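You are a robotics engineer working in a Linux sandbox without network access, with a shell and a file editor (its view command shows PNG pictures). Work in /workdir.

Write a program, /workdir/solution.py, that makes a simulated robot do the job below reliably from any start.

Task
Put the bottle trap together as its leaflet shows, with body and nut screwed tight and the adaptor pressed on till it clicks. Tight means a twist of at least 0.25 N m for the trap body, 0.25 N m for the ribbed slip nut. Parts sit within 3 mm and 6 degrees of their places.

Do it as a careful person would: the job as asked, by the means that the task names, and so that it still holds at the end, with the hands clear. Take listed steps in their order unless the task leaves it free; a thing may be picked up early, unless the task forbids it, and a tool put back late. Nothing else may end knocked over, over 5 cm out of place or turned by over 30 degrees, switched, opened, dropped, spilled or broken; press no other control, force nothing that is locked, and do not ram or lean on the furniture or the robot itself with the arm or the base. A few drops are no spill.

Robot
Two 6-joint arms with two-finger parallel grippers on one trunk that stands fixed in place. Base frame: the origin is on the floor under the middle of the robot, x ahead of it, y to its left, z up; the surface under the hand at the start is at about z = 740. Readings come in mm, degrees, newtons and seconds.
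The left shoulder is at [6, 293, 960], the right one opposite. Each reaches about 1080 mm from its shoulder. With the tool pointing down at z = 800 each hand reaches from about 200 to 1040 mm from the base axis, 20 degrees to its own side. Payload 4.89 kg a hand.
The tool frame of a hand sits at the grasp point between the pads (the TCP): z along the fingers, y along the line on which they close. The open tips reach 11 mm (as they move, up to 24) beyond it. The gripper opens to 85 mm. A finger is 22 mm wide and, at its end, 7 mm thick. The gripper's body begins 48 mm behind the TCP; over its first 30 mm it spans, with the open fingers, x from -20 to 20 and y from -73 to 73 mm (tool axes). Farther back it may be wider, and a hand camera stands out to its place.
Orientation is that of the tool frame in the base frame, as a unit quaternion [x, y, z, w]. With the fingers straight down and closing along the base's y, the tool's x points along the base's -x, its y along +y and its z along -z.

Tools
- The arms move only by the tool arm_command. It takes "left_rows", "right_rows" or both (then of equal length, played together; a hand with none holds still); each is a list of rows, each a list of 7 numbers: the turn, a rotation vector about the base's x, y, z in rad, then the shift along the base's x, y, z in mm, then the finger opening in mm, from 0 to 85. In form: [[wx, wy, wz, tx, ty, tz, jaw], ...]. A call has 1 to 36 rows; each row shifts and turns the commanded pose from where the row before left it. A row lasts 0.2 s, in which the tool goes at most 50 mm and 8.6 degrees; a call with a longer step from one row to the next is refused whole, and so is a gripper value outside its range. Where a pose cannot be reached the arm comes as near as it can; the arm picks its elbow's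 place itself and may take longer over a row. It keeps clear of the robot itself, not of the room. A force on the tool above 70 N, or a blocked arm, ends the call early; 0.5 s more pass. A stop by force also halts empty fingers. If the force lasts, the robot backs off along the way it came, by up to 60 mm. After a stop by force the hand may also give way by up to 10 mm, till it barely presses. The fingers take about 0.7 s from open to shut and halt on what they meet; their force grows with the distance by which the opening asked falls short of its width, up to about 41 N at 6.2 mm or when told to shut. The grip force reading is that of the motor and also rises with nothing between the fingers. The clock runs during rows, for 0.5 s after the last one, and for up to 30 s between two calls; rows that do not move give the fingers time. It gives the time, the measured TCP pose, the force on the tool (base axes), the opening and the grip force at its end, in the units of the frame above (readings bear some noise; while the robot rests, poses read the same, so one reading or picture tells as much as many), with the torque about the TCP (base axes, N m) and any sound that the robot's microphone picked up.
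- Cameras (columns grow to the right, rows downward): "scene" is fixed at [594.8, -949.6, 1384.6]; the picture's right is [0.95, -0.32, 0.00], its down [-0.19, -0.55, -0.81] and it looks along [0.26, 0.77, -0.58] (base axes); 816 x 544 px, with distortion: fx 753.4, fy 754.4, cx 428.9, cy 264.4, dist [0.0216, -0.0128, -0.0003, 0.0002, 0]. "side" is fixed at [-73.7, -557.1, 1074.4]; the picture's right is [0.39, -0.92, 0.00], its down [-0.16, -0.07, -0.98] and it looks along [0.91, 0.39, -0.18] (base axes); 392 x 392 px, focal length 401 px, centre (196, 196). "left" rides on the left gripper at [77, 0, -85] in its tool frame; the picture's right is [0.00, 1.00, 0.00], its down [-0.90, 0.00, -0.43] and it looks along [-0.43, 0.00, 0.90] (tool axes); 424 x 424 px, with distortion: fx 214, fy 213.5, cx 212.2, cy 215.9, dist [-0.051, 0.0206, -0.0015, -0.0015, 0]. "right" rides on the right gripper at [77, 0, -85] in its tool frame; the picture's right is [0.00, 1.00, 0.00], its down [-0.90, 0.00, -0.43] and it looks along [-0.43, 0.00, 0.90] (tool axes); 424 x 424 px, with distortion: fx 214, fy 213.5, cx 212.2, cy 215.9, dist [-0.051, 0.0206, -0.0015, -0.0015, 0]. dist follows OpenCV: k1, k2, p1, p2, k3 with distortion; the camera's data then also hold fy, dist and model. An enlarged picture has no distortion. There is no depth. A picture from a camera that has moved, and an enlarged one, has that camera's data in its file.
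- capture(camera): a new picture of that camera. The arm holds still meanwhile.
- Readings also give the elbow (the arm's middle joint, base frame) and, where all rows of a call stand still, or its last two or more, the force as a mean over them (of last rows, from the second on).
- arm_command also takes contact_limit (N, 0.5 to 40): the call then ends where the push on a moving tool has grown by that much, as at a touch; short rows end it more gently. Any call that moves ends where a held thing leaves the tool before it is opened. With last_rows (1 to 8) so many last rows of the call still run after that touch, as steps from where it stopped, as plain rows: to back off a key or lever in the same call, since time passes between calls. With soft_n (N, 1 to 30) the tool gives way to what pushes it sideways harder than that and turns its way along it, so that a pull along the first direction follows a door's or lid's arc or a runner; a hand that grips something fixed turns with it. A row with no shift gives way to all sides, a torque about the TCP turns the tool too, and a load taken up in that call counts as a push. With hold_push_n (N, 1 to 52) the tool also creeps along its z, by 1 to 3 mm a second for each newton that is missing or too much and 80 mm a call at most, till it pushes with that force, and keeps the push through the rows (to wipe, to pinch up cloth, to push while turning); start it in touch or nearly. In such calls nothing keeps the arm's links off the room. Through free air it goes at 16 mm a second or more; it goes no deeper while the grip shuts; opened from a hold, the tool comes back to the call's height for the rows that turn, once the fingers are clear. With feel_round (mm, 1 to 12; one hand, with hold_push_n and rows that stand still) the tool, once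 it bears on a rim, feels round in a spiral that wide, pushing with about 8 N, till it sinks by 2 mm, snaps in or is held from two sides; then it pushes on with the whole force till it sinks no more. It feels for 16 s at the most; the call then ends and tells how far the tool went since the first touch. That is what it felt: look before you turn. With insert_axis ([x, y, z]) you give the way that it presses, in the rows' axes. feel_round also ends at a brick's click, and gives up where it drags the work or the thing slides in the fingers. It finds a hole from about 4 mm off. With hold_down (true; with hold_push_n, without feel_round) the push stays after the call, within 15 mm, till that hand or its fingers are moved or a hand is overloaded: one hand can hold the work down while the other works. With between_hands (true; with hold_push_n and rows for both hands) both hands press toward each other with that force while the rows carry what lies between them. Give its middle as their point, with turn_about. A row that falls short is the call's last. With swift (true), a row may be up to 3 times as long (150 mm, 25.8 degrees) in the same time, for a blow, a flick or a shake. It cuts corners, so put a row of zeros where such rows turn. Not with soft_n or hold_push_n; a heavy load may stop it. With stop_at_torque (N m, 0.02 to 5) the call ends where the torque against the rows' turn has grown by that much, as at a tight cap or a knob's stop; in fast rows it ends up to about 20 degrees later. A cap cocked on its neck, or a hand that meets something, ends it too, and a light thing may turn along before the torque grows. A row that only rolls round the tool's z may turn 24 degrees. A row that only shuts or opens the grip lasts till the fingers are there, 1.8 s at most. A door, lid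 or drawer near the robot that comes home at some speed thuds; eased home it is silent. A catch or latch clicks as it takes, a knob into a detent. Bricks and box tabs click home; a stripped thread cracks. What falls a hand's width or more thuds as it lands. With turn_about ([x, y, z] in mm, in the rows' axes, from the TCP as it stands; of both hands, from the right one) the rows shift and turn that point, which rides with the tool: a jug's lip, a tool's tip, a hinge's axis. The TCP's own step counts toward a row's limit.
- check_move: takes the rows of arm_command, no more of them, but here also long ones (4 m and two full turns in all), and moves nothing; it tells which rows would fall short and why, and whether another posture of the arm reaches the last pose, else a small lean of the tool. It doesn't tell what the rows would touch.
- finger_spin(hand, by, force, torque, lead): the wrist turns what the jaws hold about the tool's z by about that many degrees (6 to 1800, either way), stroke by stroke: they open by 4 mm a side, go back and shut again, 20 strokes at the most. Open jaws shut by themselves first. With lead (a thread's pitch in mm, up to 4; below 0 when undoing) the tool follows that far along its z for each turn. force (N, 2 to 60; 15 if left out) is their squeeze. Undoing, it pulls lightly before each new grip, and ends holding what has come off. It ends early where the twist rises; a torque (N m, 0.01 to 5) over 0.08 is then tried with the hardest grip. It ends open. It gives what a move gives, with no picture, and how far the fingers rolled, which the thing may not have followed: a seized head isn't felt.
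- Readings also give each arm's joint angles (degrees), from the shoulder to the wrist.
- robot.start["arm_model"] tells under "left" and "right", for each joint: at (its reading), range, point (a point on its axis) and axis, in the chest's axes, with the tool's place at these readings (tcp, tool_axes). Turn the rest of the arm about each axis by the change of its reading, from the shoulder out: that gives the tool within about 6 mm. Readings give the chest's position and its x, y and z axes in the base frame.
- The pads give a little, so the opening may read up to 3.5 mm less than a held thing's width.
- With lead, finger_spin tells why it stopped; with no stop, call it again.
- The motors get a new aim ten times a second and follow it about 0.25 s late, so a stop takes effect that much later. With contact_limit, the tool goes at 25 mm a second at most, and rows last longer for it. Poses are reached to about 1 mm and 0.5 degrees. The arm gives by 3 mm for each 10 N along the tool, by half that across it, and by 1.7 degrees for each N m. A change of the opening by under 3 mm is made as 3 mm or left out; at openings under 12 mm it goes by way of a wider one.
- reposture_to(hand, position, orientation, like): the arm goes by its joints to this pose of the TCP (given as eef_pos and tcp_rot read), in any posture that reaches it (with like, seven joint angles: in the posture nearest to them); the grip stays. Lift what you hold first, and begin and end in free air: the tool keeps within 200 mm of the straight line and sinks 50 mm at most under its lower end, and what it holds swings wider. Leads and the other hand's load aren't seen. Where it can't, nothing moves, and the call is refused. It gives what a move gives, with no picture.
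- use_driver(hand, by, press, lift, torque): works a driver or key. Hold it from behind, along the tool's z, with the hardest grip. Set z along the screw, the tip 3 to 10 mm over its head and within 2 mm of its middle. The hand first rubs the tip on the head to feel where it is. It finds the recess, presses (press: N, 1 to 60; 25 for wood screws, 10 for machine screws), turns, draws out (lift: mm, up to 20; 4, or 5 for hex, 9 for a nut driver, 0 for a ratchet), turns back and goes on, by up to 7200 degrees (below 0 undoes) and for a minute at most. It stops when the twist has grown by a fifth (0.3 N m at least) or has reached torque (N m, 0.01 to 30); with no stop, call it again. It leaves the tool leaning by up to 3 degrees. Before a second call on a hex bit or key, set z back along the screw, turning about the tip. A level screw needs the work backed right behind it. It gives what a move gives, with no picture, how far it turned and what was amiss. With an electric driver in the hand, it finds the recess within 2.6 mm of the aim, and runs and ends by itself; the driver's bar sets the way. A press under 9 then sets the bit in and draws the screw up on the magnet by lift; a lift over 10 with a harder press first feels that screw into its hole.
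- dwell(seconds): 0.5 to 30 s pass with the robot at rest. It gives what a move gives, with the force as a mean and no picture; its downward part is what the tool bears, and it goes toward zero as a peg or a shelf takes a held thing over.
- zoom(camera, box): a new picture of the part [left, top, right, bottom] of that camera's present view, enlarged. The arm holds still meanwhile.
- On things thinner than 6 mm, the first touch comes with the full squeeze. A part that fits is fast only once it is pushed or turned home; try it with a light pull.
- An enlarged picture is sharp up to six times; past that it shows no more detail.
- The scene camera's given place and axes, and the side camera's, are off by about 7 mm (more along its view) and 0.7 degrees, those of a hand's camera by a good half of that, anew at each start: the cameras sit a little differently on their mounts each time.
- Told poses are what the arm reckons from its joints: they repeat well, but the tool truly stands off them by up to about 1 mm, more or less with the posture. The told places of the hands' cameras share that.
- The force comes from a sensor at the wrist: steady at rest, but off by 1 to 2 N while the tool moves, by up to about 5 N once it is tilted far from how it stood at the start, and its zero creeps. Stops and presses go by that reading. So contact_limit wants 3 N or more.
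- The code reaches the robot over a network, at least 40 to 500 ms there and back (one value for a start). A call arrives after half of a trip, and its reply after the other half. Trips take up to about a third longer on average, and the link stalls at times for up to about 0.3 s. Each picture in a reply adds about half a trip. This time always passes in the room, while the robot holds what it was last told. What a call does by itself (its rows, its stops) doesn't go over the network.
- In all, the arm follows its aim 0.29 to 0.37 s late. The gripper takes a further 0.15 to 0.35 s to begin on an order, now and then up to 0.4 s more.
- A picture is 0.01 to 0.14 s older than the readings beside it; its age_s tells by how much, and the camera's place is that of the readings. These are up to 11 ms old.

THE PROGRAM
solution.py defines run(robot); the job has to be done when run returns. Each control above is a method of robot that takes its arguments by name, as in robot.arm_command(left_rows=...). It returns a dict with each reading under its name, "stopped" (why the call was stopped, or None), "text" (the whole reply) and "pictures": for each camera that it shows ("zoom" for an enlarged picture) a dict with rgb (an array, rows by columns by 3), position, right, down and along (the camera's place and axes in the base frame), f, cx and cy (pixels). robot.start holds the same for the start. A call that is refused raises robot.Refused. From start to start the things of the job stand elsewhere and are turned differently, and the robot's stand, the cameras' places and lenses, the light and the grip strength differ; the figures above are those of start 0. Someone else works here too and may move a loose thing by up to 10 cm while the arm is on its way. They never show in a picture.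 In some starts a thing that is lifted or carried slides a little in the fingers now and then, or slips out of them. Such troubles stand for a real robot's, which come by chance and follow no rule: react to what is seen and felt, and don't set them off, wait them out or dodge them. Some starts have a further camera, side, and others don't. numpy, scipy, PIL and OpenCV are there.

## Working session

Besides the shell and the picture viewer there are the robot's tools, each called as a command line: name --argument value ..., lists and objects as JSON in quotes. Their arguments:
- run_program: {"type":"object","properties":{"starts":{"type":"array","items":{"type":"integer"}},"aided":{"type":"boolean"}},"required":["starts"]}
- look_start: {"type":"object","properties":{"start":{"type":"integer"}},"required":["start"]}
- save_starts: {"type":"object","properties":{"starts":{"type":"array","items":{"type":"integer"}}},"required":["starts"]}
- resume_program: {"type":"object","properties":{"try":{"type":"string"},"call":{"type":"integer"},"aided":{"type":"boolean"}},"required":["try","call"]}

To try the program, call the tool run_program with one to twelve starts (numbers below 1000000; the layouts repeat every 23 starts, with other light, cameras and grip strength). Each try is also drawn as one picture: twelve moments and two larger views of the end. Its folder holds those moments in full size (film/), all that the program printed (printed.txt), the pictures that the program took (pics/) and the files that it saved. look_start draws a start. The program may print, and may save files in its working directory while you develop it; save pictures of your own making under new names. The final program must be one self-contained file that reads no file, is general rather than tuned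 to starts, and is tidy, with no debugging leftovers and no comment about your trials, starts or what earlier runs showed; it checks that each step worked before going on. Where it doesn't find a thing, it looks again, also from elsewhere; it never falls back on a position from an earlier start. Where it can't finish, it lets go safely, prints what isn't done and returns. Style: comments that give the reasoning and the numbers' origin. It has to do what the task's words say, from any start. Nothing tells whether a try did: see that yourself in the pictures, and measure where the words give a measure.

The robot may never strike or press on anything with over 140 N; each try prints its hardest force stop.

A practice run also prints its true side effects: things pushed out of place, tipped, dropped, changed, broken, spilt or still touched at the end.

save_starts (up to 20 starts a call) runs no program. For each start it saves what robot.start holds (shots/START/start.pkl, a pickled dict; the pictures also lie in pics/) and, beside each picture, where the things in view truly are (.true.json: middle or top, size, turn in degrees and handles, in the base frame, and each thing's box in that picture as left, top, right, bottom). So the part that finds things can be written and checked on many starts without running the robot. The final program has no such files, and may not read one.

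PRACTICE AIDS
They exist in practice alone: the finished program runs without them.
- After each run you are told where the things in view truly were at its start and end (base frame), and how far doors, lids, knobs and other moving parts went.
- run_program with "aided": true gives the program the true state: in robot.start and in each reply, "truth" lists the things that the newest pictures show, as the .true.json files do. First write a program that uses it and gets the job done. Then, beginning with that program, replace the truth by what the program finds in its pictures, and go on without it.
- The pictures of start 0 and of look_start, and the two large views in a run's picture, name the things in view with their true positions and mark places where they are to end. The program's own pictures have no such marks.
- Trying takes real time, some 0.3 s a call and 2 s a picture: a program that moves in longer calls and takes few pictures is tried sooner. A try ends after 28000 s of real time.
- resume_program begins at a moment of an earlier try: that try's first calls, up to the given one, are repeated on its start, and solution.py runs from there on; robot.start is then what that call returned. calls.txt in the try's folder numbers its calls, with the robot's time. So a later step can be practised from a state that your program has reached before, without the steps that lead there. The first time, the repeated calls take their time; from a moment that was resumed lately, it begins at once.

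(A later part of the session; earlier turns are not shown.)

```bash
cd /workdir; for R in $(ls -d runs/*|tail -2); do echo == $R; grep -v "^ rim\|^ trap\|^ miss" $R/log.txt | sed 's/F\[.*\] Tz[^ ]* //' | cut -c1-200; done
```

```text
== runs/021_start1
survey [('sieve', 3, 0.45), ('body', 3, 0.36), ('tube', 3, 0.32), ('seal', 3, 0.39), ('washer', 3, 0.33), ('bowl', 3, 0.32), ('adaptor', 3, 0.32), ('nut', 3, 0.28)]
mount [ 3.45 1.95 7.1 0.26 0.39 -0.27] 0.51 [-0.29 -0.51 -0.11 0.68 -0.47 -0.66 -0.94 0.01 0.82]
dock [ 789.85 -106.94 740. ] []
picked bowl [-0.29 0.13 -0.2 ] lean 0.06 roll -115.95 | #24 t62 z804.2 g51.8/28  
 held bowl 0.63 0.63 moved [ 0.04 0.14 -0.4 ] axis [-0.37 -0.49] v1
 held bowl 0.63 0.63 moved [-0.01 0.01 0.01] axis [-0.37 -0.5 ] v2
set down bowl [ 789.83 -106.91 740.82] 0.26 | #30 t70 z804.5 g51.8/28  the force on the tool chang 
dock [ 789.83 -106.91 740. ] []
helper [-0.44 -0.09 0.09] [20.4, 79.5, 0, 69.4, 227.8, 65.6, -4.6] | #37 t87 z756.9 g70.6/0  
helper | #38 t89 z757.2 g51.8/29   {bowl [790, -107] y-135.0 t0 [740, 796]}
picked sieve [-0.2 0.23 0.3 ] lean 8.06 roll -0.29 | #44 t100 z820.9 g16.9/29  
 held sieve 0.58 0.58 moved [-0.07 0.11 -0.4 ] axis [-7.89 0.14] v3
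 held sieve 0.56 0.56 moved [0.14 0.16 0.07] axis [-8.05 -0. ] v4
set down sieve [ 914.74 -462.89 740.27] 0.08 | #50 t109 z820.8 g16.9/29  
picked sieve [-0.12 0.24 -0.11] lean 0.00 roll 11.71 | #57 t120 z820.0 g16.9/29  
 held sieve 0.58 0.58 moved [-0.31 0.01 -0.13] axis [ 0.5 -0.18] v6
 held sieve 0.57 0.57 moved [ 0.08 -0.06 -0.02] axis [ 0.45 -0.12] v7
put sieve proud 0.24 [ 0.04 -0.37 3.82] | #67 t138 z824.1 g16.9/29  the force on the tool chang 
 seat sieve 0.28 0.54 0.64 0.63 {sieve [790, -107] y-108.0 t0 [744, 814]}
picked seal [-0.43 0.16 0.25] lean 0.04 roll 146.91 | #78 t158 z766.1 g5.8/27  
 held seal 0.62 0.62 moved [-0.79 -0.29 -1.14] axis [-0.31 1.01] v9
 held seal 0.61 0.61 moved [-0.02 0. -0.19] axis [-0. 1.04] v10
set down seal [ 914.24 -265.71 740.36] 0.47 | #84 t166 z765.6 g5.8/28  
picked seal [ 0.4 -0.37 -0.13] lean 0.00 roll 148.65 | #91 t177 z767.3 g37.4/0  
 held seal 0.52 0.52 moved [-0.5 -0.53 -0.6 ] axis [-0.37 -0.2 ] v12
 held seal 0.51 0.51 moved [ 0.09 -0.04 -0.1 ] axis [-0.44 0.04] v13
put seal proud -1.43 [ 0.35 0.25 51.4 ] | #100 t191 z818.7 g38.2/0  
 seat seal 0.20 0.57 0.52 0.11 {seal [790, -107] y36.0 t0 [774, 781]}
picked body [0.5 0.36 0.04] lean 0.03 roll 95.57 | #113 t211 z828.1 g40.0/29  
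 held body 0.62 0.62 moved [-0.01 0.23 0.08] axis [ 0.26 -0.25] v16
 held body 0.60 0.60 moved [ 0.08 0.12 -0.02] axis [ 0.22 -0.35] v17
put body proud 0.77 [ 0.3 0.43 47.72] | #124 t228 z875.3 g40.0/29  the force on the tool chang 
spin the twist at the wrist rose to the torque asked for 714.00 None 870.10 {bowl [790, -106] y-136.0 t0 [740, 796]} {body [781, -95] y128.0 t0 [781, 861]}
 seat body 0.43 0.59 0.84 0.80 {body [781, -95] y128.0 t0 [781, 861]}
picked tube [-0.57 -0.54 0.23] lean 0.08 roll -64.18 | #137 t300 z831.7 g31.7/29  
 held tube 0.72 0.72 moved [ 0.61 -0.52 -0.62] axis [-0.48 -0.12] v20
 held tube 0.68 0.68 moved [-0.1 0.05 -0.1 ] axis [-0.37 -0.15] v21
put tube proud 0.60 [ 0.09 0.06 99.14] | #146 t313 z930.5 g31.7/29  
 seat tube 0.42 0.69 0.89 0.38 {tube [790, -107] y50.0 t0 [839, 929]}
picked washer [-0.23 0.04 -0.5 ] lean 0.01 roll 4.50 | #157 t331 z769.0 g13.7/0  
 held washer 0.77 0.77 moved [-0.64 -0.43 -0.4 ] axis [0.32 0.96] v24
 held washer 0.77 0.77 moved [ 0.04 -0.06 -0.09] axis [0.22 1.46] v25
put washer proud -1.02 [ 0.07 -0.47 184.56] | #165 t343 z953.7 g13.7/0  
 seat washer 0.48 0.56 0.58 -0.24 {washer [789, -106] y-40.0 t0 [861, 868]}
picked adaptor [-0.15 -0.01 -0.01] lean 0.07 roll 7.23 | #177 t363 z780.5 g0.0/23  
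SETBACK the adaptor is not in the fingers | #178 t366 z780.5 g65.5/0   {nut [891, -64] y87.0 t0 [740, 763]}
 seeking ['adaptor']
picked adaptor [-0.01 0.35 -0.73] lean 0.00 roll 8.15 | #187 t382 z781.3 g47.2/29  
 held adaptor 0.58 0.58 moved [-0.49 0.25 -0.12] axis [ 0.49 -0.14] v27
 held adaptor 0.59 0.59 moved [-0.06 0.02 0.03] axis [ 0.59 -0.15] v28
set down adaptor [ 927.88 -421.06 740.32] 0.12 | #193 t389 z781.6 g47.2/29  the force on the tool chang 
picked adaptor [-0.34 0.2 -0.53] lean 0.00 roll 8.94 | #200 t402 z781.1 g47.2/28  
 held adaptor 0.59 0.59 moved [-0.42 0.11 -0.12] axis [0.76 0.03] v29
 held adaptor 0.58 0.58 moved [-0.08 -0.02 0.03] axis [0.91 0.12] v30
set down adaptor [ 928.68 -421.2 740.04] 0.17 | #206 t409 z781.1 g47.2/29  
picked adaptor [ 0.56 -0.35 -0.03] lean 0.00 roll 8.93 | #214 t423 z780.6 g47.2/29  
 held adaptor 0.59 0.59 moved [-0.41 -0.42 -0.12] axis [0.89 0.07] v31
 held adaptor 0.57 0.57 moved [-0. 0. 0.02] axis [0.88 0.03] v32
set down adaptor [ 928.42 -421.03 740.31] 0.30 | #220 t430 z780.9 g47.2/29  the force on the tool chang 
picked adaptor [-0.53 -0.2 -0.03] lean 0.00 roll 8.92 | #227 t442 z780.6 g47.2/29  
 held adaptor 0.60 0.60 moved [-0.41 -0.19 -0.01] axis [0.88 0.29] v33
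 held adaptor 0.57 0.57 moved [-0.03 -0.01 0.02] axis [0.92 0.3 ] v34
set down adaptor [ 928.57 -420.69 740.35] 0.24 | #233 t449 z781.0 g47.2/28  
picked adaptor [-0.06 -0.12 -0.03] lean 0.00 roll 8.90 | #240 t462 z780.6 g47.2/29  
 held adaptor 0.59 0.59 moved [-0.89 -0.31 -0.22] axis [ 0.5 -0.26] v35
 held adaptor 0.57 0.57 moved [-0.1 -0.04 0.05] axis [ 0.61 -0.22] v36
set down adaptor [ 928.78 -421.12 740.21] 0.15 | #246 t469 z780.7 g47.2/29  
SETBACK the nut cannot be gripped straight | #248 t473 z869.0 g65.5/0   {nut [891, -64] y87.0 t0 [740, 763]}
picked adaptor [ 0.32 0.04 -0.23] lean 0.00 roll 8.93 | #254 t482 z780.8 g47.2/28  
 held adaptor 0.59 0.59 moved [-0.47 -0.07 -0.08] axis [0.76 0.13] v37
 held adaptor 0.58 0.58 moved [ 0.01 -0. -0.01] axis [0.76 0.14] v38
set down adaptor [ 928.34 -421.13 740.42] 0.27 | #260 t489 z781.2 g47.2/29  
picked adaptor [-0.28 -0.03 -0.13] lean 0.00 roll 9.07 | #268 t503 z780.7 g47.2/28  
 held adaptor 0.61 0.61 moved [-0.85 -0.09 -0.12] axis [0.67 0.04] v39
 held adaptor 0.59 0.59 moved [-0.06 -0.03 0.05] axis [0.74 0.1 ] v40
set down adaptor [ 929.24 -420.73 740.31] 0.21 | #274 t510 z781.0 g47.2/28  
picked adaptor [-0.28 0.28 -0.33] lean 0.00 roll 9.01 | #282 t524 z780.9 g47.2/29  
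 held adaptor 0.60 0.60 moved [-0.32 0.24 -0.09] axis [ 0.87 -0.06] v41
 held adaptor 0.58 0.58 moved [-0.02 -0.01 -0.01] axis [0.91 0.01] v42
set down adaptor [ 928.1 -420.06 740.24] 0.26 | #288 t531 z781.1 g47.2/29  
picked adaptor [-0.37 -0.1 0.17] lean 0.00 roll 9.05 | #295 t544 z780.4 g47.2/29  
 held adaptor 0.59 0.59 moved [-0.71 -0.31 -0.02] axis [ 0.63 -0.14] v43
 held adaptor 0.57 0.57 moved [-0.14 -0.06 0.09] axis [ 0.79 -0.09] v44
set down adaptor [ 928.55 -420.81 740.23] 0.22 | #301 t550 z780.8 g47.2/29  
picked adaptor [ 0.34 -0.44 -0.23] lean 0.00 roll 9.01 | #308 t564 z780.8 g47.2/28  
 held adaptor 0.58 0.58 moved [-0.6 -0.56 -0.18] axis [0.72 0.01] v45
 held adaptor 0.59 0.59 moved [-0.09 -0.02 0.09] axis [ 0.78 -0.01] v46
set down adaptor [ 928.59 -421.13 739.92] 0.45 | #314 t571 z780.7 g47.2/29  
SETBACK the nut cannot be gripped straight | #316 t575 z867.5 g65.5/0   {nut [891, -64] y87.0 t0 [740, 763]}
picked adaptor [0.12 0.14 0.57] lean 0.00 roll 9.06 | #324 t587 z780.0 g47.2/28  
 held adaptor 0.60 0.60 moved [-0.6 0.06 -0.01] axis [0.89 0.09] v47
 held adaptor 0.59 0.59 moved [-0.07 0.03 0.04] axis [0.95 0.03] v48
set down adaptor [ 929.05 -420.24 740.39] 0.20 | #330 t594 z780.5 g47.2/29  
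picked adaptor [-0.15 0.12 0.17] lean 0.00 roll 9.08 | #337 t606 z780.4 g47.2/29  
 held adaptor 0.59 0.59 moved [-0.78 0.11 -0.31] axis [ 0.85 -0.11] v49
 held adaptor 0.57 0.57 moved [ 0.06 0.04 -0.03] axis [ 0.73 -0.16] v50
set down adaptor [ 928.65 -421.1 740.06] 0.48 | #343 t613 z780.2 g47.2/28  
picked adaptor [ 0.03 -0.16 -0.03] lean 0.00 roll 9.18 | #352 t628 z780.6 g47.2/28  
 held adaptor 0.59 0.59 moved [-0.75 -0.08 -0.15] axis [0.81 0.37] v51
 held adaptor 0.58 0.58 moved [-0.1 -0.02 0.07] axis [0.9 0.34] v52
set down adaptor [ 928.53 -420.93 740.28] 0.14 | #358 t635 z780.9 g47.2/29  
picked adaptor [ 0.01 0.4 -0.53] lean 0.00 roll 9.26 | #365 t647 z781.1 g47.2/28  
 held adaptor 0.60 0.60 moved [-0.21 0.36 -0.2 ] axis [ 0.97 -0.03] v53
 held adaptor 0.57 0.57 moved [-0.08 0.02 0.04] axis [ 1.1 -0.08] v54
set down adaptor [ 927.93 -420.66 740.31] 0.27 | #371 t654 z781.3 g47.2/29  
picked adaptor [ 0.16 0.01 -0.53] lean 0.00 roll 9.27 | #378 t667 z781.1 g47.2/29  
 held adaptor 0.60 0.60 moved [-0.75 0.01 -0.11] axis [0.51 0.26] v55
 held adaptor 0.57 0.57 moved [-0.03 0.01 0.01] axis [0.58 0.22] v56
set down adaptor [ 929.17 -420.8 740.14] 0.13 | #384 t674 z781.2 g47.2/29  
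SETBACK the nut cannot be gripped straight | #386 t678 z868.5 g65.5/0   {nut [891, -64] y87.0 t0 [740, 763]}
picked adaptor [ 0.24 0.31 -0.13] lean 0.00 roll 9.27 | #392 t687 z780.7 g47.2/29  
 held adaptor 0.60 0.60 moved [-0.78 0.27 -0.12] axis [ 0.66 -0.07] v57
 held adaptor 0.57 0.57 moved [-0.09 0.03 0.02] axis [ 0.85 -0.09] v58
set down adaptor [ 928.55 -420.63 740.15] 0.21 | #398 t694 z780.8 g47.2/29  
picked adaptor [ 0.24 -0.21 0.17] lean 0.00 roll 9.15 | #407 t710 z780.4 g47.2/29  
 held adaptor 0.59 0.59 moved [-0.62 -0.18 -0.1 ] axis [0.88 0.13] v59
 held adaptor 0.58 0.58 moved [-0.01 -0.05 0. ] axis [0.86 0.2 ] v60
set down adaptor [ 928.65 -420.54 740.67] 0.29 | #413 t717 z781.0 g47.2/28  the force on the tool chang 
picked adaptor [ 0.49 0.44 -0.13] lean 0.00 roll 9.13 | #420 t730 z780.7 g47.2/29  
 held adaptor 0.58 0.58 moved [-0.29 0.4 0.08] axis [0.71 0.22] v61
 held adaptor 0.60 0.60 moved [-0.14 -0. 0.1 ] axis [0.81 0.15] v62
set down adaptor [ 929.05 -420.93 740.25] 0.11 | #426 t737 z781.2 g47.2/29  
picked adaptor [-0.14 -0.48 -0.33] lean 0.00 roll 9.17 | #435 t751 z780.9 g47.2/29  
 held adaptor 0.56 0.56 moved [-1. -0.53 -0.08] axis [0.52 0.22] v63
 held adaptor 0.59 0.59 moved [-0.09 -0.03 0.07] axis [0.53 0.26] v64
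set down adaptor [ 928.47 -420.41 740.46] 0.11 | #441 t758 z781.4 g47.2/29  the force on the tool chang 
picked adaptor [-0.06 0.37 -0.23] lean 0.00 roll 9.13 | #448 t771 z780.8 g47.2/28  
 held adaptor 0.61 0.61 moved [-0.58 0.44 -0.04] axis [ 0.61 -0.1 ] v65
 held adaptor 0.59 0.59 moved [-0.02 -0.01 0.02] axis [ 0.63 -0.06] v66
set down adaptor [ 928.87 -420.67 740.45] 0.29 | #454 t778 z781.3 g47.2/29  
SETBACK the nut cannot be gripped straight | #456 t782 z865.8 g65.5/0   {nut [891, -64] y87.0 t0 [740, 763]}
cpu 54.33
== runs/021_start9
survey [('bowl', 3, 0.54), ('nut', 3, 0.48), ('body', 3, 0.49), ('tube', 3, 0.41), ('adaptor', 3, 0.36), ('seal', 2, 0.39), ('washer', 2, 0.34), ('sieve', 3, 0.27)]
mount [ 1.35 4.19 -10. 0.04 -0.08 -0.21] 0.32 [ 0.26 -0.03 -0.76 -0.2 -0.02 -0.47 1.01 -2.63 -0.41]
dock [435. 267. 740.] []
picked bowl [-0.25 -0.18 0.5 ] lean 0.04 roll -108.37 | #26 t66 z803.5 g51.3/28  
 held bowl 0.65 0.65 moved [-0.06 -0.24 0.51] axis [ 0.26 -0.03] v1
 held bowl 0.67 0.67 moved [0.01 0.02 0.01] axis [ 0.24 -0.05] v2
set down bowl [435.76 266.43 739.49] 0.20 | #32 t76 z803.5 g51.3/28  the force on the tool chang 
dock [435.76 266.43 740. ] []
SETBACK the arm could not reach a pose | #37 t82 z949.9 g68.4/0   {bowl [436, 267] y-13.0 t0 [740, 796]}
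dock [435.8 267. 740.03] []
SETBACK the arm could not reach a pose | #41 t89 z949.6 g68.4/0   {bowl [436, 267] y-13.0 t0 [740, 796]}
dock [435.83 267.25 740.01] []
SETBACK the arm could not reach a pose | #45 t93 z949.7 g68.4/0   {bowl [436, 267] y-13.0 t0 [740, 796]}
dock [436.27 267.05 740.01] []
SETBACK the arm could not reach a pose | #49 t96 z950.6 g68.4/0   {bowl [436, 267] y-13.0 t0 [740, 796]}
dock [436.01 267.02 740.01] []
SETBACK the arm could not reach a pose | #53 t100 z949.6 g68.4/0   {bowl [436, 267] y-13.0 t0 [740, 796]}
cpu 21.16
```

```bash
cd /workdir/dev; wc -l src/*; cat src/00_head.py src/20_shapes.py
```

```text
   91 src/00_head.py
  121 src/20_shapes.py
  244 src/30_vision.py
  219 src/35_arm.py
  134 src/40_room.py
  343 src/60_job.py
  289 src/70_assembly.py
 1441 total
"""Put the bottle trap together as its leaflet shows.

Lengths are in mm, forces in N, twists in N m; angles are in degrees unless they are
rotation vectors.
"""

import cv2
import numpy as np
from scipy.optimize import least_squares
from scipy.spatial.transform import Rotation

TABLE = 740.0
UP = np.array([0.0, 0.0, 1.0])


class Setback(Exception):
    """A step went wrong in a way that a fresh look and another attempt may mend."""


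# ---------------------------------------------------------------------------
# Geometry
# ---------------------------------------------------------------------------

def length(v):
    return np.linalg.norm(v, axis=-1)


def unit(v):
    return v / (length(v)[..., None] + 1e-12)


def heading(v):
    return np.degrees(np.arctan2(v[1], v[0]))


def angle(a, b):
    return np.degrees(np.arctan2(length(np.cross(a, b)), np.dot(a, b)))


def rotation(vector):
    return cv2.Rodrigues(np.array(vector, float))[0]


def about(axis, degrees):
    return rotation(np.radians(degrees) * np.eye(3)["xyz".index(axis)])


def swing(a, b):
    """The least rotation that takes direction a to direction b."""
    axis = np.cross(a, b)
    if length(axis) < 1e-9:
        axis = np.cross(a, np.eye(3)[np.abs(a).argmin()])
    return rotation(np.radians(angle(a, b)) * unit(axis))


def grid(*ticks):
    return np.stack(np.meshgrid(*ticks, indexing="ij"), axis=-1).reshape(-1, len(ticks)).astype(float)


def span(half, step):
    return step * np.arange(-int(half / step), int(half / step) + 1)


class Frame:
    """A rigid placement, with origin p and the axes as the columns of R."""

    def __init__(self, p=(0, 0, 0), R=np.eye(3)):
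        self.p, self.R = np.array(p, float), R
        self.x, self.y, self.z = R.T

    def out(self, points):
        return np.asarray(points) @ self.R.T + self.p

    def into(self, points):
        return (np.asarray(points) - self.p) @ self.R

    def inverse(self):
        return Frame(-self.p @ self.R, self.R.T)

    def __matmul__(self, other):
        return Frame(self.out(other.p), self.R @ other.R)

    def __add__(self, shift):
        return Frame(self.p + shift, self.R)

    def at(self, height):
        return self.p + height * self.z

    @property
    def tilt(self):
        return angle(self.z, UP)


# ---------------------------------------------------------------------------
# The parts as solids of revolution
# ---------------------------------------------------------------------------

class Shape:
    """A solid of revolution, given by its cross-section as (radius, height) corners.

    The corners run from the foot up the outside and down the inside.
    """

    def __init__(self, colour, *corners):
        self.colour = colour
        self.a = np.array(corners, float)
        self.b = np.roll(self.a, -1, axis=0)
        self.radius, self.height = self.a.max(axis=0)

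    def outline(self, eye, spacing):
        """Points and tangents of all that can show as an edge: corner circles and flanks."""
        points, tangents = [], []
        far, facing = np.hypot(eye[0], eye[1]) + 1e-9, np.arctan2(eye[1], eye[0])
        for (r, z), (r2, z2) in zip(self.a, self.b):
            if r > 0:
                t = facing + np.linspace(0, 2 * np.pi, max(8, int(2 * np.pi * r / spacing)), endpoint=False)
                points.append(np.stack([r * np.cos(t), r * np.sin(t), z + 0 * t], axis=1))
                tangents.append(np.stack([-np.sin(t), np.cos(t), 0 * t], axis=1))
            if abs(z2 - z) < 2 or r + r2 == 0:
                continue
            # A flank shows where the line of sight grazes it.
            graze = (r + (r2 - r) * (eye[2] - z) / (z2 - z)) / far
            if abs(graze) < 1:
                count = int(np.ceil(abs(z2 - z) / spacing))
                share = (np.arange(count)[:, None] + 0.5) / count
                for t in facing + np.arccos(graze) * np.array([-1, 1]):
                    run = np.array([(r2 - r) * np.cos(t), (r2 - r) * np.sin(t), z2 - z])
                    points.append([r * np.cos(t), r * np.sin(t), z] + share * run)
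                    tangents.append(np.tile(unit(run), (count, 1)))
        return np.vstack(points), np.vstack(tangents)

    def skin(self, spacing, least=0.0):
        """Points spread over the surface; with least, only on faces that wide and off their edges."""
        points = []
        for a, b in zip(self.a, self.b):
            count = int(np.ceil(length(b - a) / spacing)) * (length(b - a) >= least)
            for r, z in a + (np.arange(count)[:, None] + 0.5 * (least > 0)) / max(count, 1) * (b - a):
                t = np.linspace(0, 2 * np.pi, int(2 * np.pi * r / spacing) + 1, endpoint=False)
                points.append(np.stack([r * np.cos(t), r * np.sin(t), z + 0 * t], axis=1))
        return np.vstack(points)

    def hides(self, points, eye):
        """Which of the points have this solid between them and the eye."""
        d = unit(eye - points)
        d[np.abs(d[:, 2]) < 1e-6, 2] = 1e-6
        px, py, pz, dx, dy, dz = (v[:, None] for v in (*points.T, *d.T))
        rise = self.b[:, 1] - self.a[:, 1]
        rise = np.where(np.abs(rise) < 1e-3, 1e-3, rise)
        slope = (self.b[:, 0] - self.a[:, 0]) / rise
        # Each side of the section sweeps a cone, which a ray meets at the roots of a quadratic.
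        r0, dr = self.a[:, 0] + slope * (pz - self.a[:, 1]), slope * dz
        a, b, c = dx * dx + dy * dy - dr * dr + 1e-12, px * dx + py * dy - r0 * dr, px * px + py * py - r0 * r0
        square = b * b - a * c
        root = np.sqrt(np.maximum(square, 0))
        hit = np.zeros(len(points), bool)
        for t in ((-b - root) / a, (-b + root) / a):
            share = (pz + t * dz - self.a[:, 1]) / rise
            hit |= ((square > 0) & (t > 0.2) & (share >= 0) & (share <= 1)).any(axis=1)
        return hit


class Solid:
    """A part, or several parts joined: shapes, each with its placement."""

    def __init__(self, name, *pieces):
        self.name = name
        self.pieces = [piece if isinstance(piece, tuple) else (piece, Frame()) for piece in pieces]
        self.radius = self.pieces[0][0].radius
        skin = np.vstack([place.out(shape.skin(3.0)) for shape, place in self.pieces])
        self.height = skin[:, 2].max()
        self.reach = length(skin[:, :2]).max()
        upright = [(shape, place) for shape, place in self.pieces if place.tilt < 1]
        self.core = self if len(upright) == len(self.pieces) else Solid(name, *upright)
        self.skin = skin[np.unique(np.round(skin / 7.0), axis=0, return_index=True)[1]]

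    def hides(self, points, eye):
        return np.any([shape.hides(place.into(points), place.into(eye)) for shape, place in self.pieces], axis=0)

    def edges(self, frame, eye, spacing):
        """Points and tangents of the edges that show to an eye, with the solid placed at frame."""
        eye = frame.into(eye)
        lines = [(place, *shape.outline(place.into(eye), spacing)) for shape, place in self.pieces]
        points = np.vstack([place.out(p) for place, p, _ in lines])
        tangents = np.vstack([t @ place.R.T for place, _, t in lines])
        shown = ~self.hides(points, eye)
        return frame.out(points[shown]), tangents[shown] @ frame.R.T


# Cross-sections measured in enlarged pictures of the parts, to about 0.2 mm.
BOWL = Solid("bowl", Shape(
    "white", (0, 0), (26, 0.5), (26, 30.3), (30, 30.3), (30, 33.8), (26, 33.8), (26, 55.2),
    (25.2, 56), (23.7, 56), (22.9, 55.2), (22.9, 4), (0, 4)))
SIEVE = Solid("sieve", Shape(
    "green", (0, 0), (22.1, 0), (22.1, 17.4), (19.3, 17.4), (19.3, 3.4), (5, 3.4), (5, 57),
    (8.5, 57), (8.5, 69), (7.5, 70), (0, 70)))
SEAL = Solid("seal", Shape(
    "black", (30, 0.5), (30, 6.2), (29.2, 7), (27.4, 7), (26.4, 6), (26.4, 0.8)))
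BODY = Solid("body", Shape(
    "white", (26.5, 0), (30.3, 0), (30, 60), (27, 63), (20, 63), (20, 79.2), (19.2, 80),
    (17.7, 80), (16.5, 78.8), (16.5, 58), (13, 58), (13, 54.3), (26.5, 54.3)),
    (Shape("white", (13.2, 26), (16, 26), (16, 50.2), (18.9, 50.2), (18.9, 58.1), (13.2, 58.1)),
     Frame((0, 0, 37.8), about("y", 90))))
TUBE = Solid("tube", Shape(
    "grey", (13.4, 0), (16, 0), (16, 67.8), (16, 72.8), (16, 89), (15, 90), (13.4, 90)))
WASHER = Solid("washer", Shape(
    "blue", (19.8, 0.5), (19.8, 6.2), (19, 7), (17.4, 7), (16.35, 6), (16.35, 0.7)))
NUT = Solid("nut", Shape(
    "white", (20.5, 1), (24.8, 0.5), (24.8, 21.5), (23.3, 23), (16.5, 23), (16.5, 20), (20.5, 20)))
ADAPTOR = Solid("adaptor", Shape(
    "black", (16.8, 0.6), (20.25, 0.6), (20.25, 16), (24.7, 18.7), (24.7, 35.6), (24.3, 36),
    (20.8, 36), (20.8, 20.4), (13.6, 20.4), (13.6, 16.3), (16.3, 16.3)))
PARTS = [BOWL, SIEVE, SEAL, BODY, TUBE, WASHER, NUT, ADAPTOR]  # in the leaflet's order
```

```bash
cd /workdir/dev; cat src/30_vision.py
```

```text
# ---------------------------------------------------------------------------
# Seeing
# ---------------------------------------------------------------------------

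class Picture:
    """An undistorted picture with the camera's placement and a test for what blocks its view."""

    def __init__(self, data, camera=None, blocked=None):
        self.camera = camera or Frame(data["position"], np.column_stack([data["right"], data["down"], data["along"]]))
        self.blocked = blocked or (lambda points: np.zeros(len(points), bool))
        self.f, self.centre = float(data["f"]), np.array([data["cx"], data["cy"]]) - 0.5
        rgb = np.asarray(data["rgb"], np.float32)
        if data.get("dist") is not None:
            lens, ideal = (np.array([[self.f, 0, self.centre[0]], [0, fy, self.centre[1]], [0, 0, 1]])
                           for fy in (data.get("fy", self.f), self.f))
            maps = cv2.initUndistortRectifyMap(
                lens, np.array(data["dist"], float), None, ideal, rgb.shape[1::-1], cv2.CV_32FC1)
            rgb = cv2.remap(rgb, *maps, cv2.INTER_CUBIC, borderMode=cv2.BORDER_REPLICATE)
        # Logarithms make an edge in shadow count as much as one in full light; the 20 grey
        # levels keep the grain of dark places down.
        self.log = np.log(rgb.clip(0) + 20)
        self.size = np.array(rgb.shape[1::-1])
        self.slopes = {}

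    def pixels(self, points):
        seen = self.camera.into(points)
        return self.centre + self.f * seen[..., :2] / np.maximum(seen[..., 2:], 1.0)

    def shows(self, points):
        pixels = self.pixels(points)
        return ((pixels > 1) & (pixels < self.size - 2)).all(axis=1) & ~self.blocked(points)

    def box(self, points):
        """The box round some points, with a margin, at the picture's aspect and within it."""
        pixels = self.pixels(points).clip(0, self.size)
        low, high = pixels.min(axis=0), pixels.max(axis=0)
        half = self.size / 2 * np.clip(((high - low + 20) / self.size).max(), 1 / 6, 1)
        middle = np.clip((low + high) / 2, half, self.size - half)
        return [int(round(v)) for v in (*(middle - half), *(middle + half))]

    def scale(self, point):
        """Pixels per mm at a point."""
        return self.f / max(self.camera.into(point)[2], 40.0)

    def slope(self, blur):
        """The change to the right and downward per blur radius, for each colour."""
        blur = 1.25 ** round(np.log(max(blur, 0.8)) / np.log(1.25))
        if blur not in self.slopes:
            smooth = cv2.GaussianBlur(self.log, (0, 0), blur)
            dx, dy = (cv2.Sobel(smooth, -1, *order, scale=blur / 8) for order in ((1, 0), (0, 1)))
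            xx, xy, yy = (dx * dx).sum(axis=2), (dx * dy).sum(axis=2), (dy * dy).sum(axis=2)
            size = np.sqrt(xx + yy) + 1e-9
            grain = float(np.percentile(size[::3, ::3], 35))
            # The direction as a doubled angle, so that it is alike for light on dark and dark on light.
            direction = (xx - yy + 2j * xy) / (size * (size + 0.04 + 2 * grain))
            direction[[0, -1], :] = direction[:, [0, -1]] = 0
            self.slopes[blur] = dx, dy, direction.astype(np.complex64), grain
        return self.slopes[blur]

    def trace(self, solid, frame, spacing):
        """A placed solid's edge points, with their pixels and their normals in the picture."""
        points, tangents = solid.edges(frame, self.camera.p, spacing)
        pixels = self.pixels(points)
        along = unit(self.pixels(points + 0.01 * tangents) - pixels)
        return points, pixels, along[:, ::-1] * [-1, 1]


def sample(image, pixels):
    pixels = np.atleast_3d(pixels).reshape(len(pixels), -1, 2).astype(np.float32)
    return cv2.remap(image, pixels, None, cv2.INTER_CUBIC, borderMode=cv2.BORDER_REPLICATE)


def in_sight(picture, points, others):
    """Which points the picture shows, past the hand and past other placed solids."""
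    shown = picture.shows(points)
    for solid, frame in others:
        middle = frame.at(solid.height / 2) - picture.camera.p
        near = shown & (length(np.cross(unit(points - picture.camera.p), middle)) < np.hypot(solid.reach, solid.height / 2))
        if near.any():
            shown[near] = ~solid.hides(frame.into(points[near]), frame.into(picture.camera.p))
    return shown


def resemblance(picture, solid, R, places, step):
    """How well the picture's edges follow the solid's, turned by R, at each of many places."""
    scores = np.zeros(len(places))
    # Within a tile of a third of its distance the solid shows much the same edges.
    tile = length(places.mean(axis=0) - picture.camera.p) / 3
    tiles = np.round((places - places.mean(axis=0)) / tile) @ [1, 100, 10000]
    for members in (np.flatnonzero(tiles == key) for key in np.unique(tiles)):
        middle = Frame(places[members].mean(axis=0), R)
        if not picture.shows(places[members][::max(1, len(members) // 40)] + solid.height / 2 * middle.z).any():
            continue
        points, _, normals = picture.trace(solid, middle, 6.0)
        direction = picture.slope(0.5 * step * picture.scale(points.mean(axis=0)))[2]
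        shifts = ((places[members] - middle.p) @ picture.camera.R).astype(np.float32)
        x, y, z = (a[:, None] + b for a, b in zip(shifts.T, picture.camera.into(points).astype(np.float32).T))
        zoom = np.float32(picture.f) / np.maximum(z, 1)
        column, row = ((v * zoom + np.float32(c + 0.5)).astype(np.int32).clip(0, int(n) - 1)
                       for v, c, n in zip((x, y), picture.centre, picture.size))
        expected = ((normals[:, 0] - 1j * normals[:, 1]) ** 2).astype(np.complex64)
        scores[members] = (direction.ravel()[row * int(picture.size[0]) + column] * expected).real.mean(axis=1)
    return scores


def candidates(picture, solid, turns, places, step, count):
    """The likeliest placements among the given turns and places, well apart from each other."""
    scores = np.array([resemblance(picture, solid, turn.R, places + turn.p, step) for turn in turns])
    best, scores = scores.argmax(axis=0), scores.max(axis=0)
    found = []
    while len(found) < count and scores.max() > 0.05:
        k = scores.argmax()
        found.append(turns[best[k]] + places[k])
        scores[length(places - places[k]) < 4 * step] = 0
    return found


def colour_match(picture, solid, frame, others=()):
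    """How much more of the solid's silhouette than of its surround has its colour (up to 1)."""
    pixels = picture.pixels(frame.out(solid.skin))
    cell = 1.5 * picture.scale(frame.at(solid.height / 2))
    low, high = np.clip([pixels.min(axis=0) - 5 * cell, pixels.max(axis=0) + 5 * cell], 0, picture.size - 1)
    ticks = [np.arange(a, b + cell, cell) for a, b in zip(low, high)]
    pixels = grid(*ticks)
    rays = unit(np.column_stack([(pixels - picture.centre) / picture.f, np.ones(len(pixels))]))
    far = length(frame.at(solid.height / 2) - picture.camera.p)
    inside = solid.hides(frame.into(picture.camera.out(2 * far * rays)), frame.into(picture.camera.p))
    near = cv2.dilate(inside.reshape(len(ticks[0]), -1).astype(np.uint8), np.ones((7, 7), np.uint8)).ravel() > 0
    near[near] = in_sight(picture, picture.camera.out(far * rays[near]), others)
    inside = inside[near]
    if min(inside.sum(), (~inside).sum()) < 20:
        return 0.0
    red, green, blue = sample(picture.log, pixels[near])[:, 0].T
    # The parts are neutral, blue or deep green, on a red mat and a pale green table.
    tint = green - (red + blue) / 2
    neutral = (green - red > -0.19) & (np.abs(tint) < 0.09)
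    light = green - np.median(green[~inside])
    tests = {
        "white": neutral & (light > -0.3),
        "grey": neutral & (light > -0.7) & (light < 0.4),
        "black": (light < np.where(neutral, 0.1, -0.4)) & (tint < 0.2) & (blue < red + 0.1),
        "green": tint > 0.27,
        "blue": (blue > red) & (blue > green)}
    like = np.any([tests[shape.colour] for shape, _ in solid.pieces], axis=0)
    return like[inside].mean() * (1 - like[~inside].mean())


class Sighting:
    """A solid's placement, refined from a guess till its edges lie on the picture's.

    play says how far it may be from the guess: three shifts and three turns, in its own
    axes and about the point of its axis at the height pivot. The merit is the share of its
    edges that the picture bears out, times the match of its colour.
    """

    SEEDS = np.vstack([np.zeros(6), np.random.default_rng(0).normal(size=(80, 6))])

    def __init__(self, picture, solid, guess, play, others=(), pivot=0.0, reaches=(3.0, 1.2, 0.5)):
        self.picture, self.solid, self.frame, self.others = picture, solid, guess, others
        self.support = self.merit = 0.0
        stiffness = np.diag(1 / np.r_[play[:3], np.radians(play[3:])] ** 2)
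        moved = np.zeros(6)
        for reach in reaches:
            points, pixels, normals = picture.trace(solid, self.frame, 2.5)
            shown = in_sight(picture, points, others)
            self.shown = shown.mean()
            if shown.sum() < 20:
                return
            points, pixels, normals = points[shown], pixels[shown], normals[shown]
            centre = self.frame.at(pivot)
            scale = picture.scale(points.mean(axis=0))
            motions = [*self.frame.R.T, *(np.cross(axis, points - centre) for axis in self.frame.R.T)]
            effect = np.stack([((picture.pixels(points + 1e-4 * m) - pixels) * normals).sum(axis=1) / 1e-4
                               for m in motions], axis=1)
            # Edges count as matched within the model's error, the pixels' and that of working linearly.
            tolerance = np.hypot(0.45, scale * (0.1 + 0.1 * reach))
            change = self.best_change(pixels, normals, effect, max(reach * scale, 1.5), tolerance, stiffness, moved)
            moved += change
            R = self.frame.R @ rotation(change[3:])
            self.frame = Frame(centre + self.frame.R @ change[:3] - pivot * R[:, 2], R)
        # A few edges can match by chance, so what is mostly hidden counts for less.
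        self.merit = self.support * colour_match(picture, solid, self.frame, others) * min(1.0, self.shown / 0.6)

    def nearest_edges(self, pixels, normals, offsets, blur):
        """For each offset along each normal: where the nearest edge is, and how clear (0 to 1)."""
        dx, dy, _, grain = self.picture.slope(blur)
        dx, dy = (sample(d, pixels[:, None] + offsets[:, None] * normals[:, None]) for d in (dx, dy))
        nx, ny = normals[:, None, :1], normals[:, None, 1:]
        across, along = length(dx * nx + dy * ny), length(dy * nx - dx * ny)
        before, after = np.roll(across, 1, axis=1), np.roll(across, -1, axis=1)
        peak = (across > before) & (across >= after) & (across > 2 * along) & (across > 2 * grain)
        peak[:, [0, -1]] = False
        place = offsets + 0.5 * (offsets[1] - offsets[0]) * (after - before) / (2 * across - before - after + 1e-9)
        place = np.where(peak, place, 1e3)
        index = np.arange(len(offsets))
        left = np.maximum.accumulate(np.where(peak, index, 0), axis=1)
        right = np.minimum.accumulate(np.where(peak, index, index[-1])[:, ::-1], axis=1)[:, ::-1]
        rows = np.arange(len(pixels))[:, None]
        nearest = np.where(np.abs(place[rows, left] - offsets) < np.abs(place[rows, right] - offsets), left, right)
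        clear = across ** 2 / (across ** 2 + (3 * grain + 0.003) ** 2)
        return place[rows, nearest], clear[rows, nearest]

    def best_change(self, pixels, normals, effect, reach, tolerance, stiffness, moved):
        """Chamfers put like edges 1 mm apart, so the match is run from many seeds and the best kept."""
        step = max(0.5, tolerance / 3)
        offsets = span(1.5 * reach + 2, step)
        edge, clear = self.nearest_edges(pixels, normals, offsets, 0.8 * tolerance)
        rows = np.arange(len(pixels))
        scatter = np.linalg.inv(effect.T @ effect * 12 / (len(pixels) * reach ** 2) + stiffness)
        changes = self.SEEDS @ np.linalg.cholesky(scatter).T
        # Neighbouring points share their errors: about ten count as one measurement.
        worth = 0.1 / tolerance ** 2
        products = (effect[:, :, None] * effect[:, None, :]).reshape(-1, 36)
        for width in tolerance * np.array([3, 2, 2, 1.5, 1, 1, 1]):
            shifts = changes @ effect.T
            bins = np.rint((shifts - offsets[0]) / step).astype(int).clip(0, len(offsets) - 1)
            match = 1 / (1 + ((edge[rows, bins] - shifts) / width) ** 2)
            weights = worth * clear[rows, bins] * match ** 2
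            normal = (weights @ products).reshape(-1, 6, 6)
            pull = (weights * edge[rows, bins]) @ effect - stiffness @ moved
            changes = np.linalg.solve(normal + stiffness, pull[..., None])[..., 0]
        support = (clear[rows, bins] * match).sum(axis=1)
        best = np.argmax(0.1 * support - ((changes + moved) ** 2 @ stiffness).sum(axis=1))
        self.support = support[best] / len(pixels)
        return changes[best]


def search(picture, solid, places, play, others=(), turns=(Frame(),), count=20, step=2.0, pivot=0.0):
    """Sightings of a solid at the given places and turns, the most convincing first."""
    found = []
    for guess in candidates(picture, solid.core, turns, places, step, count):
        if count < 5 or colour_match(picture, solid.core, guess, others) > 0.15:
            found.append(Sighting(picture, solid.core, guess, play, others, pivot))
    found.sort(key=lambda sighting: -sighting.merit)
    found = [a for k, a in enumerate(found) if all(length(a.frame.p - b.frame.p) > 20 for b in found[:k])][:3]
    if solid.core is not solid:
        # The round core was found first; the outlet may point any way from it.
        for k, core in enumerate(found):
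            spins = [Frame(R=core.frame.R @ about("z", spin)) for spin in range(0, 360, 5)]
            scores = [resemblance(picture, solid, spin.R, core.frame.p[None], 3.0)[0] for spin in spins]
            found[k] = Sighting(picture, solid, spins[np.argmax(scores)] + core.frame.p, play, others, pivot)
    return sorted(found, key=lambda sighting: -sighting.merit)
```

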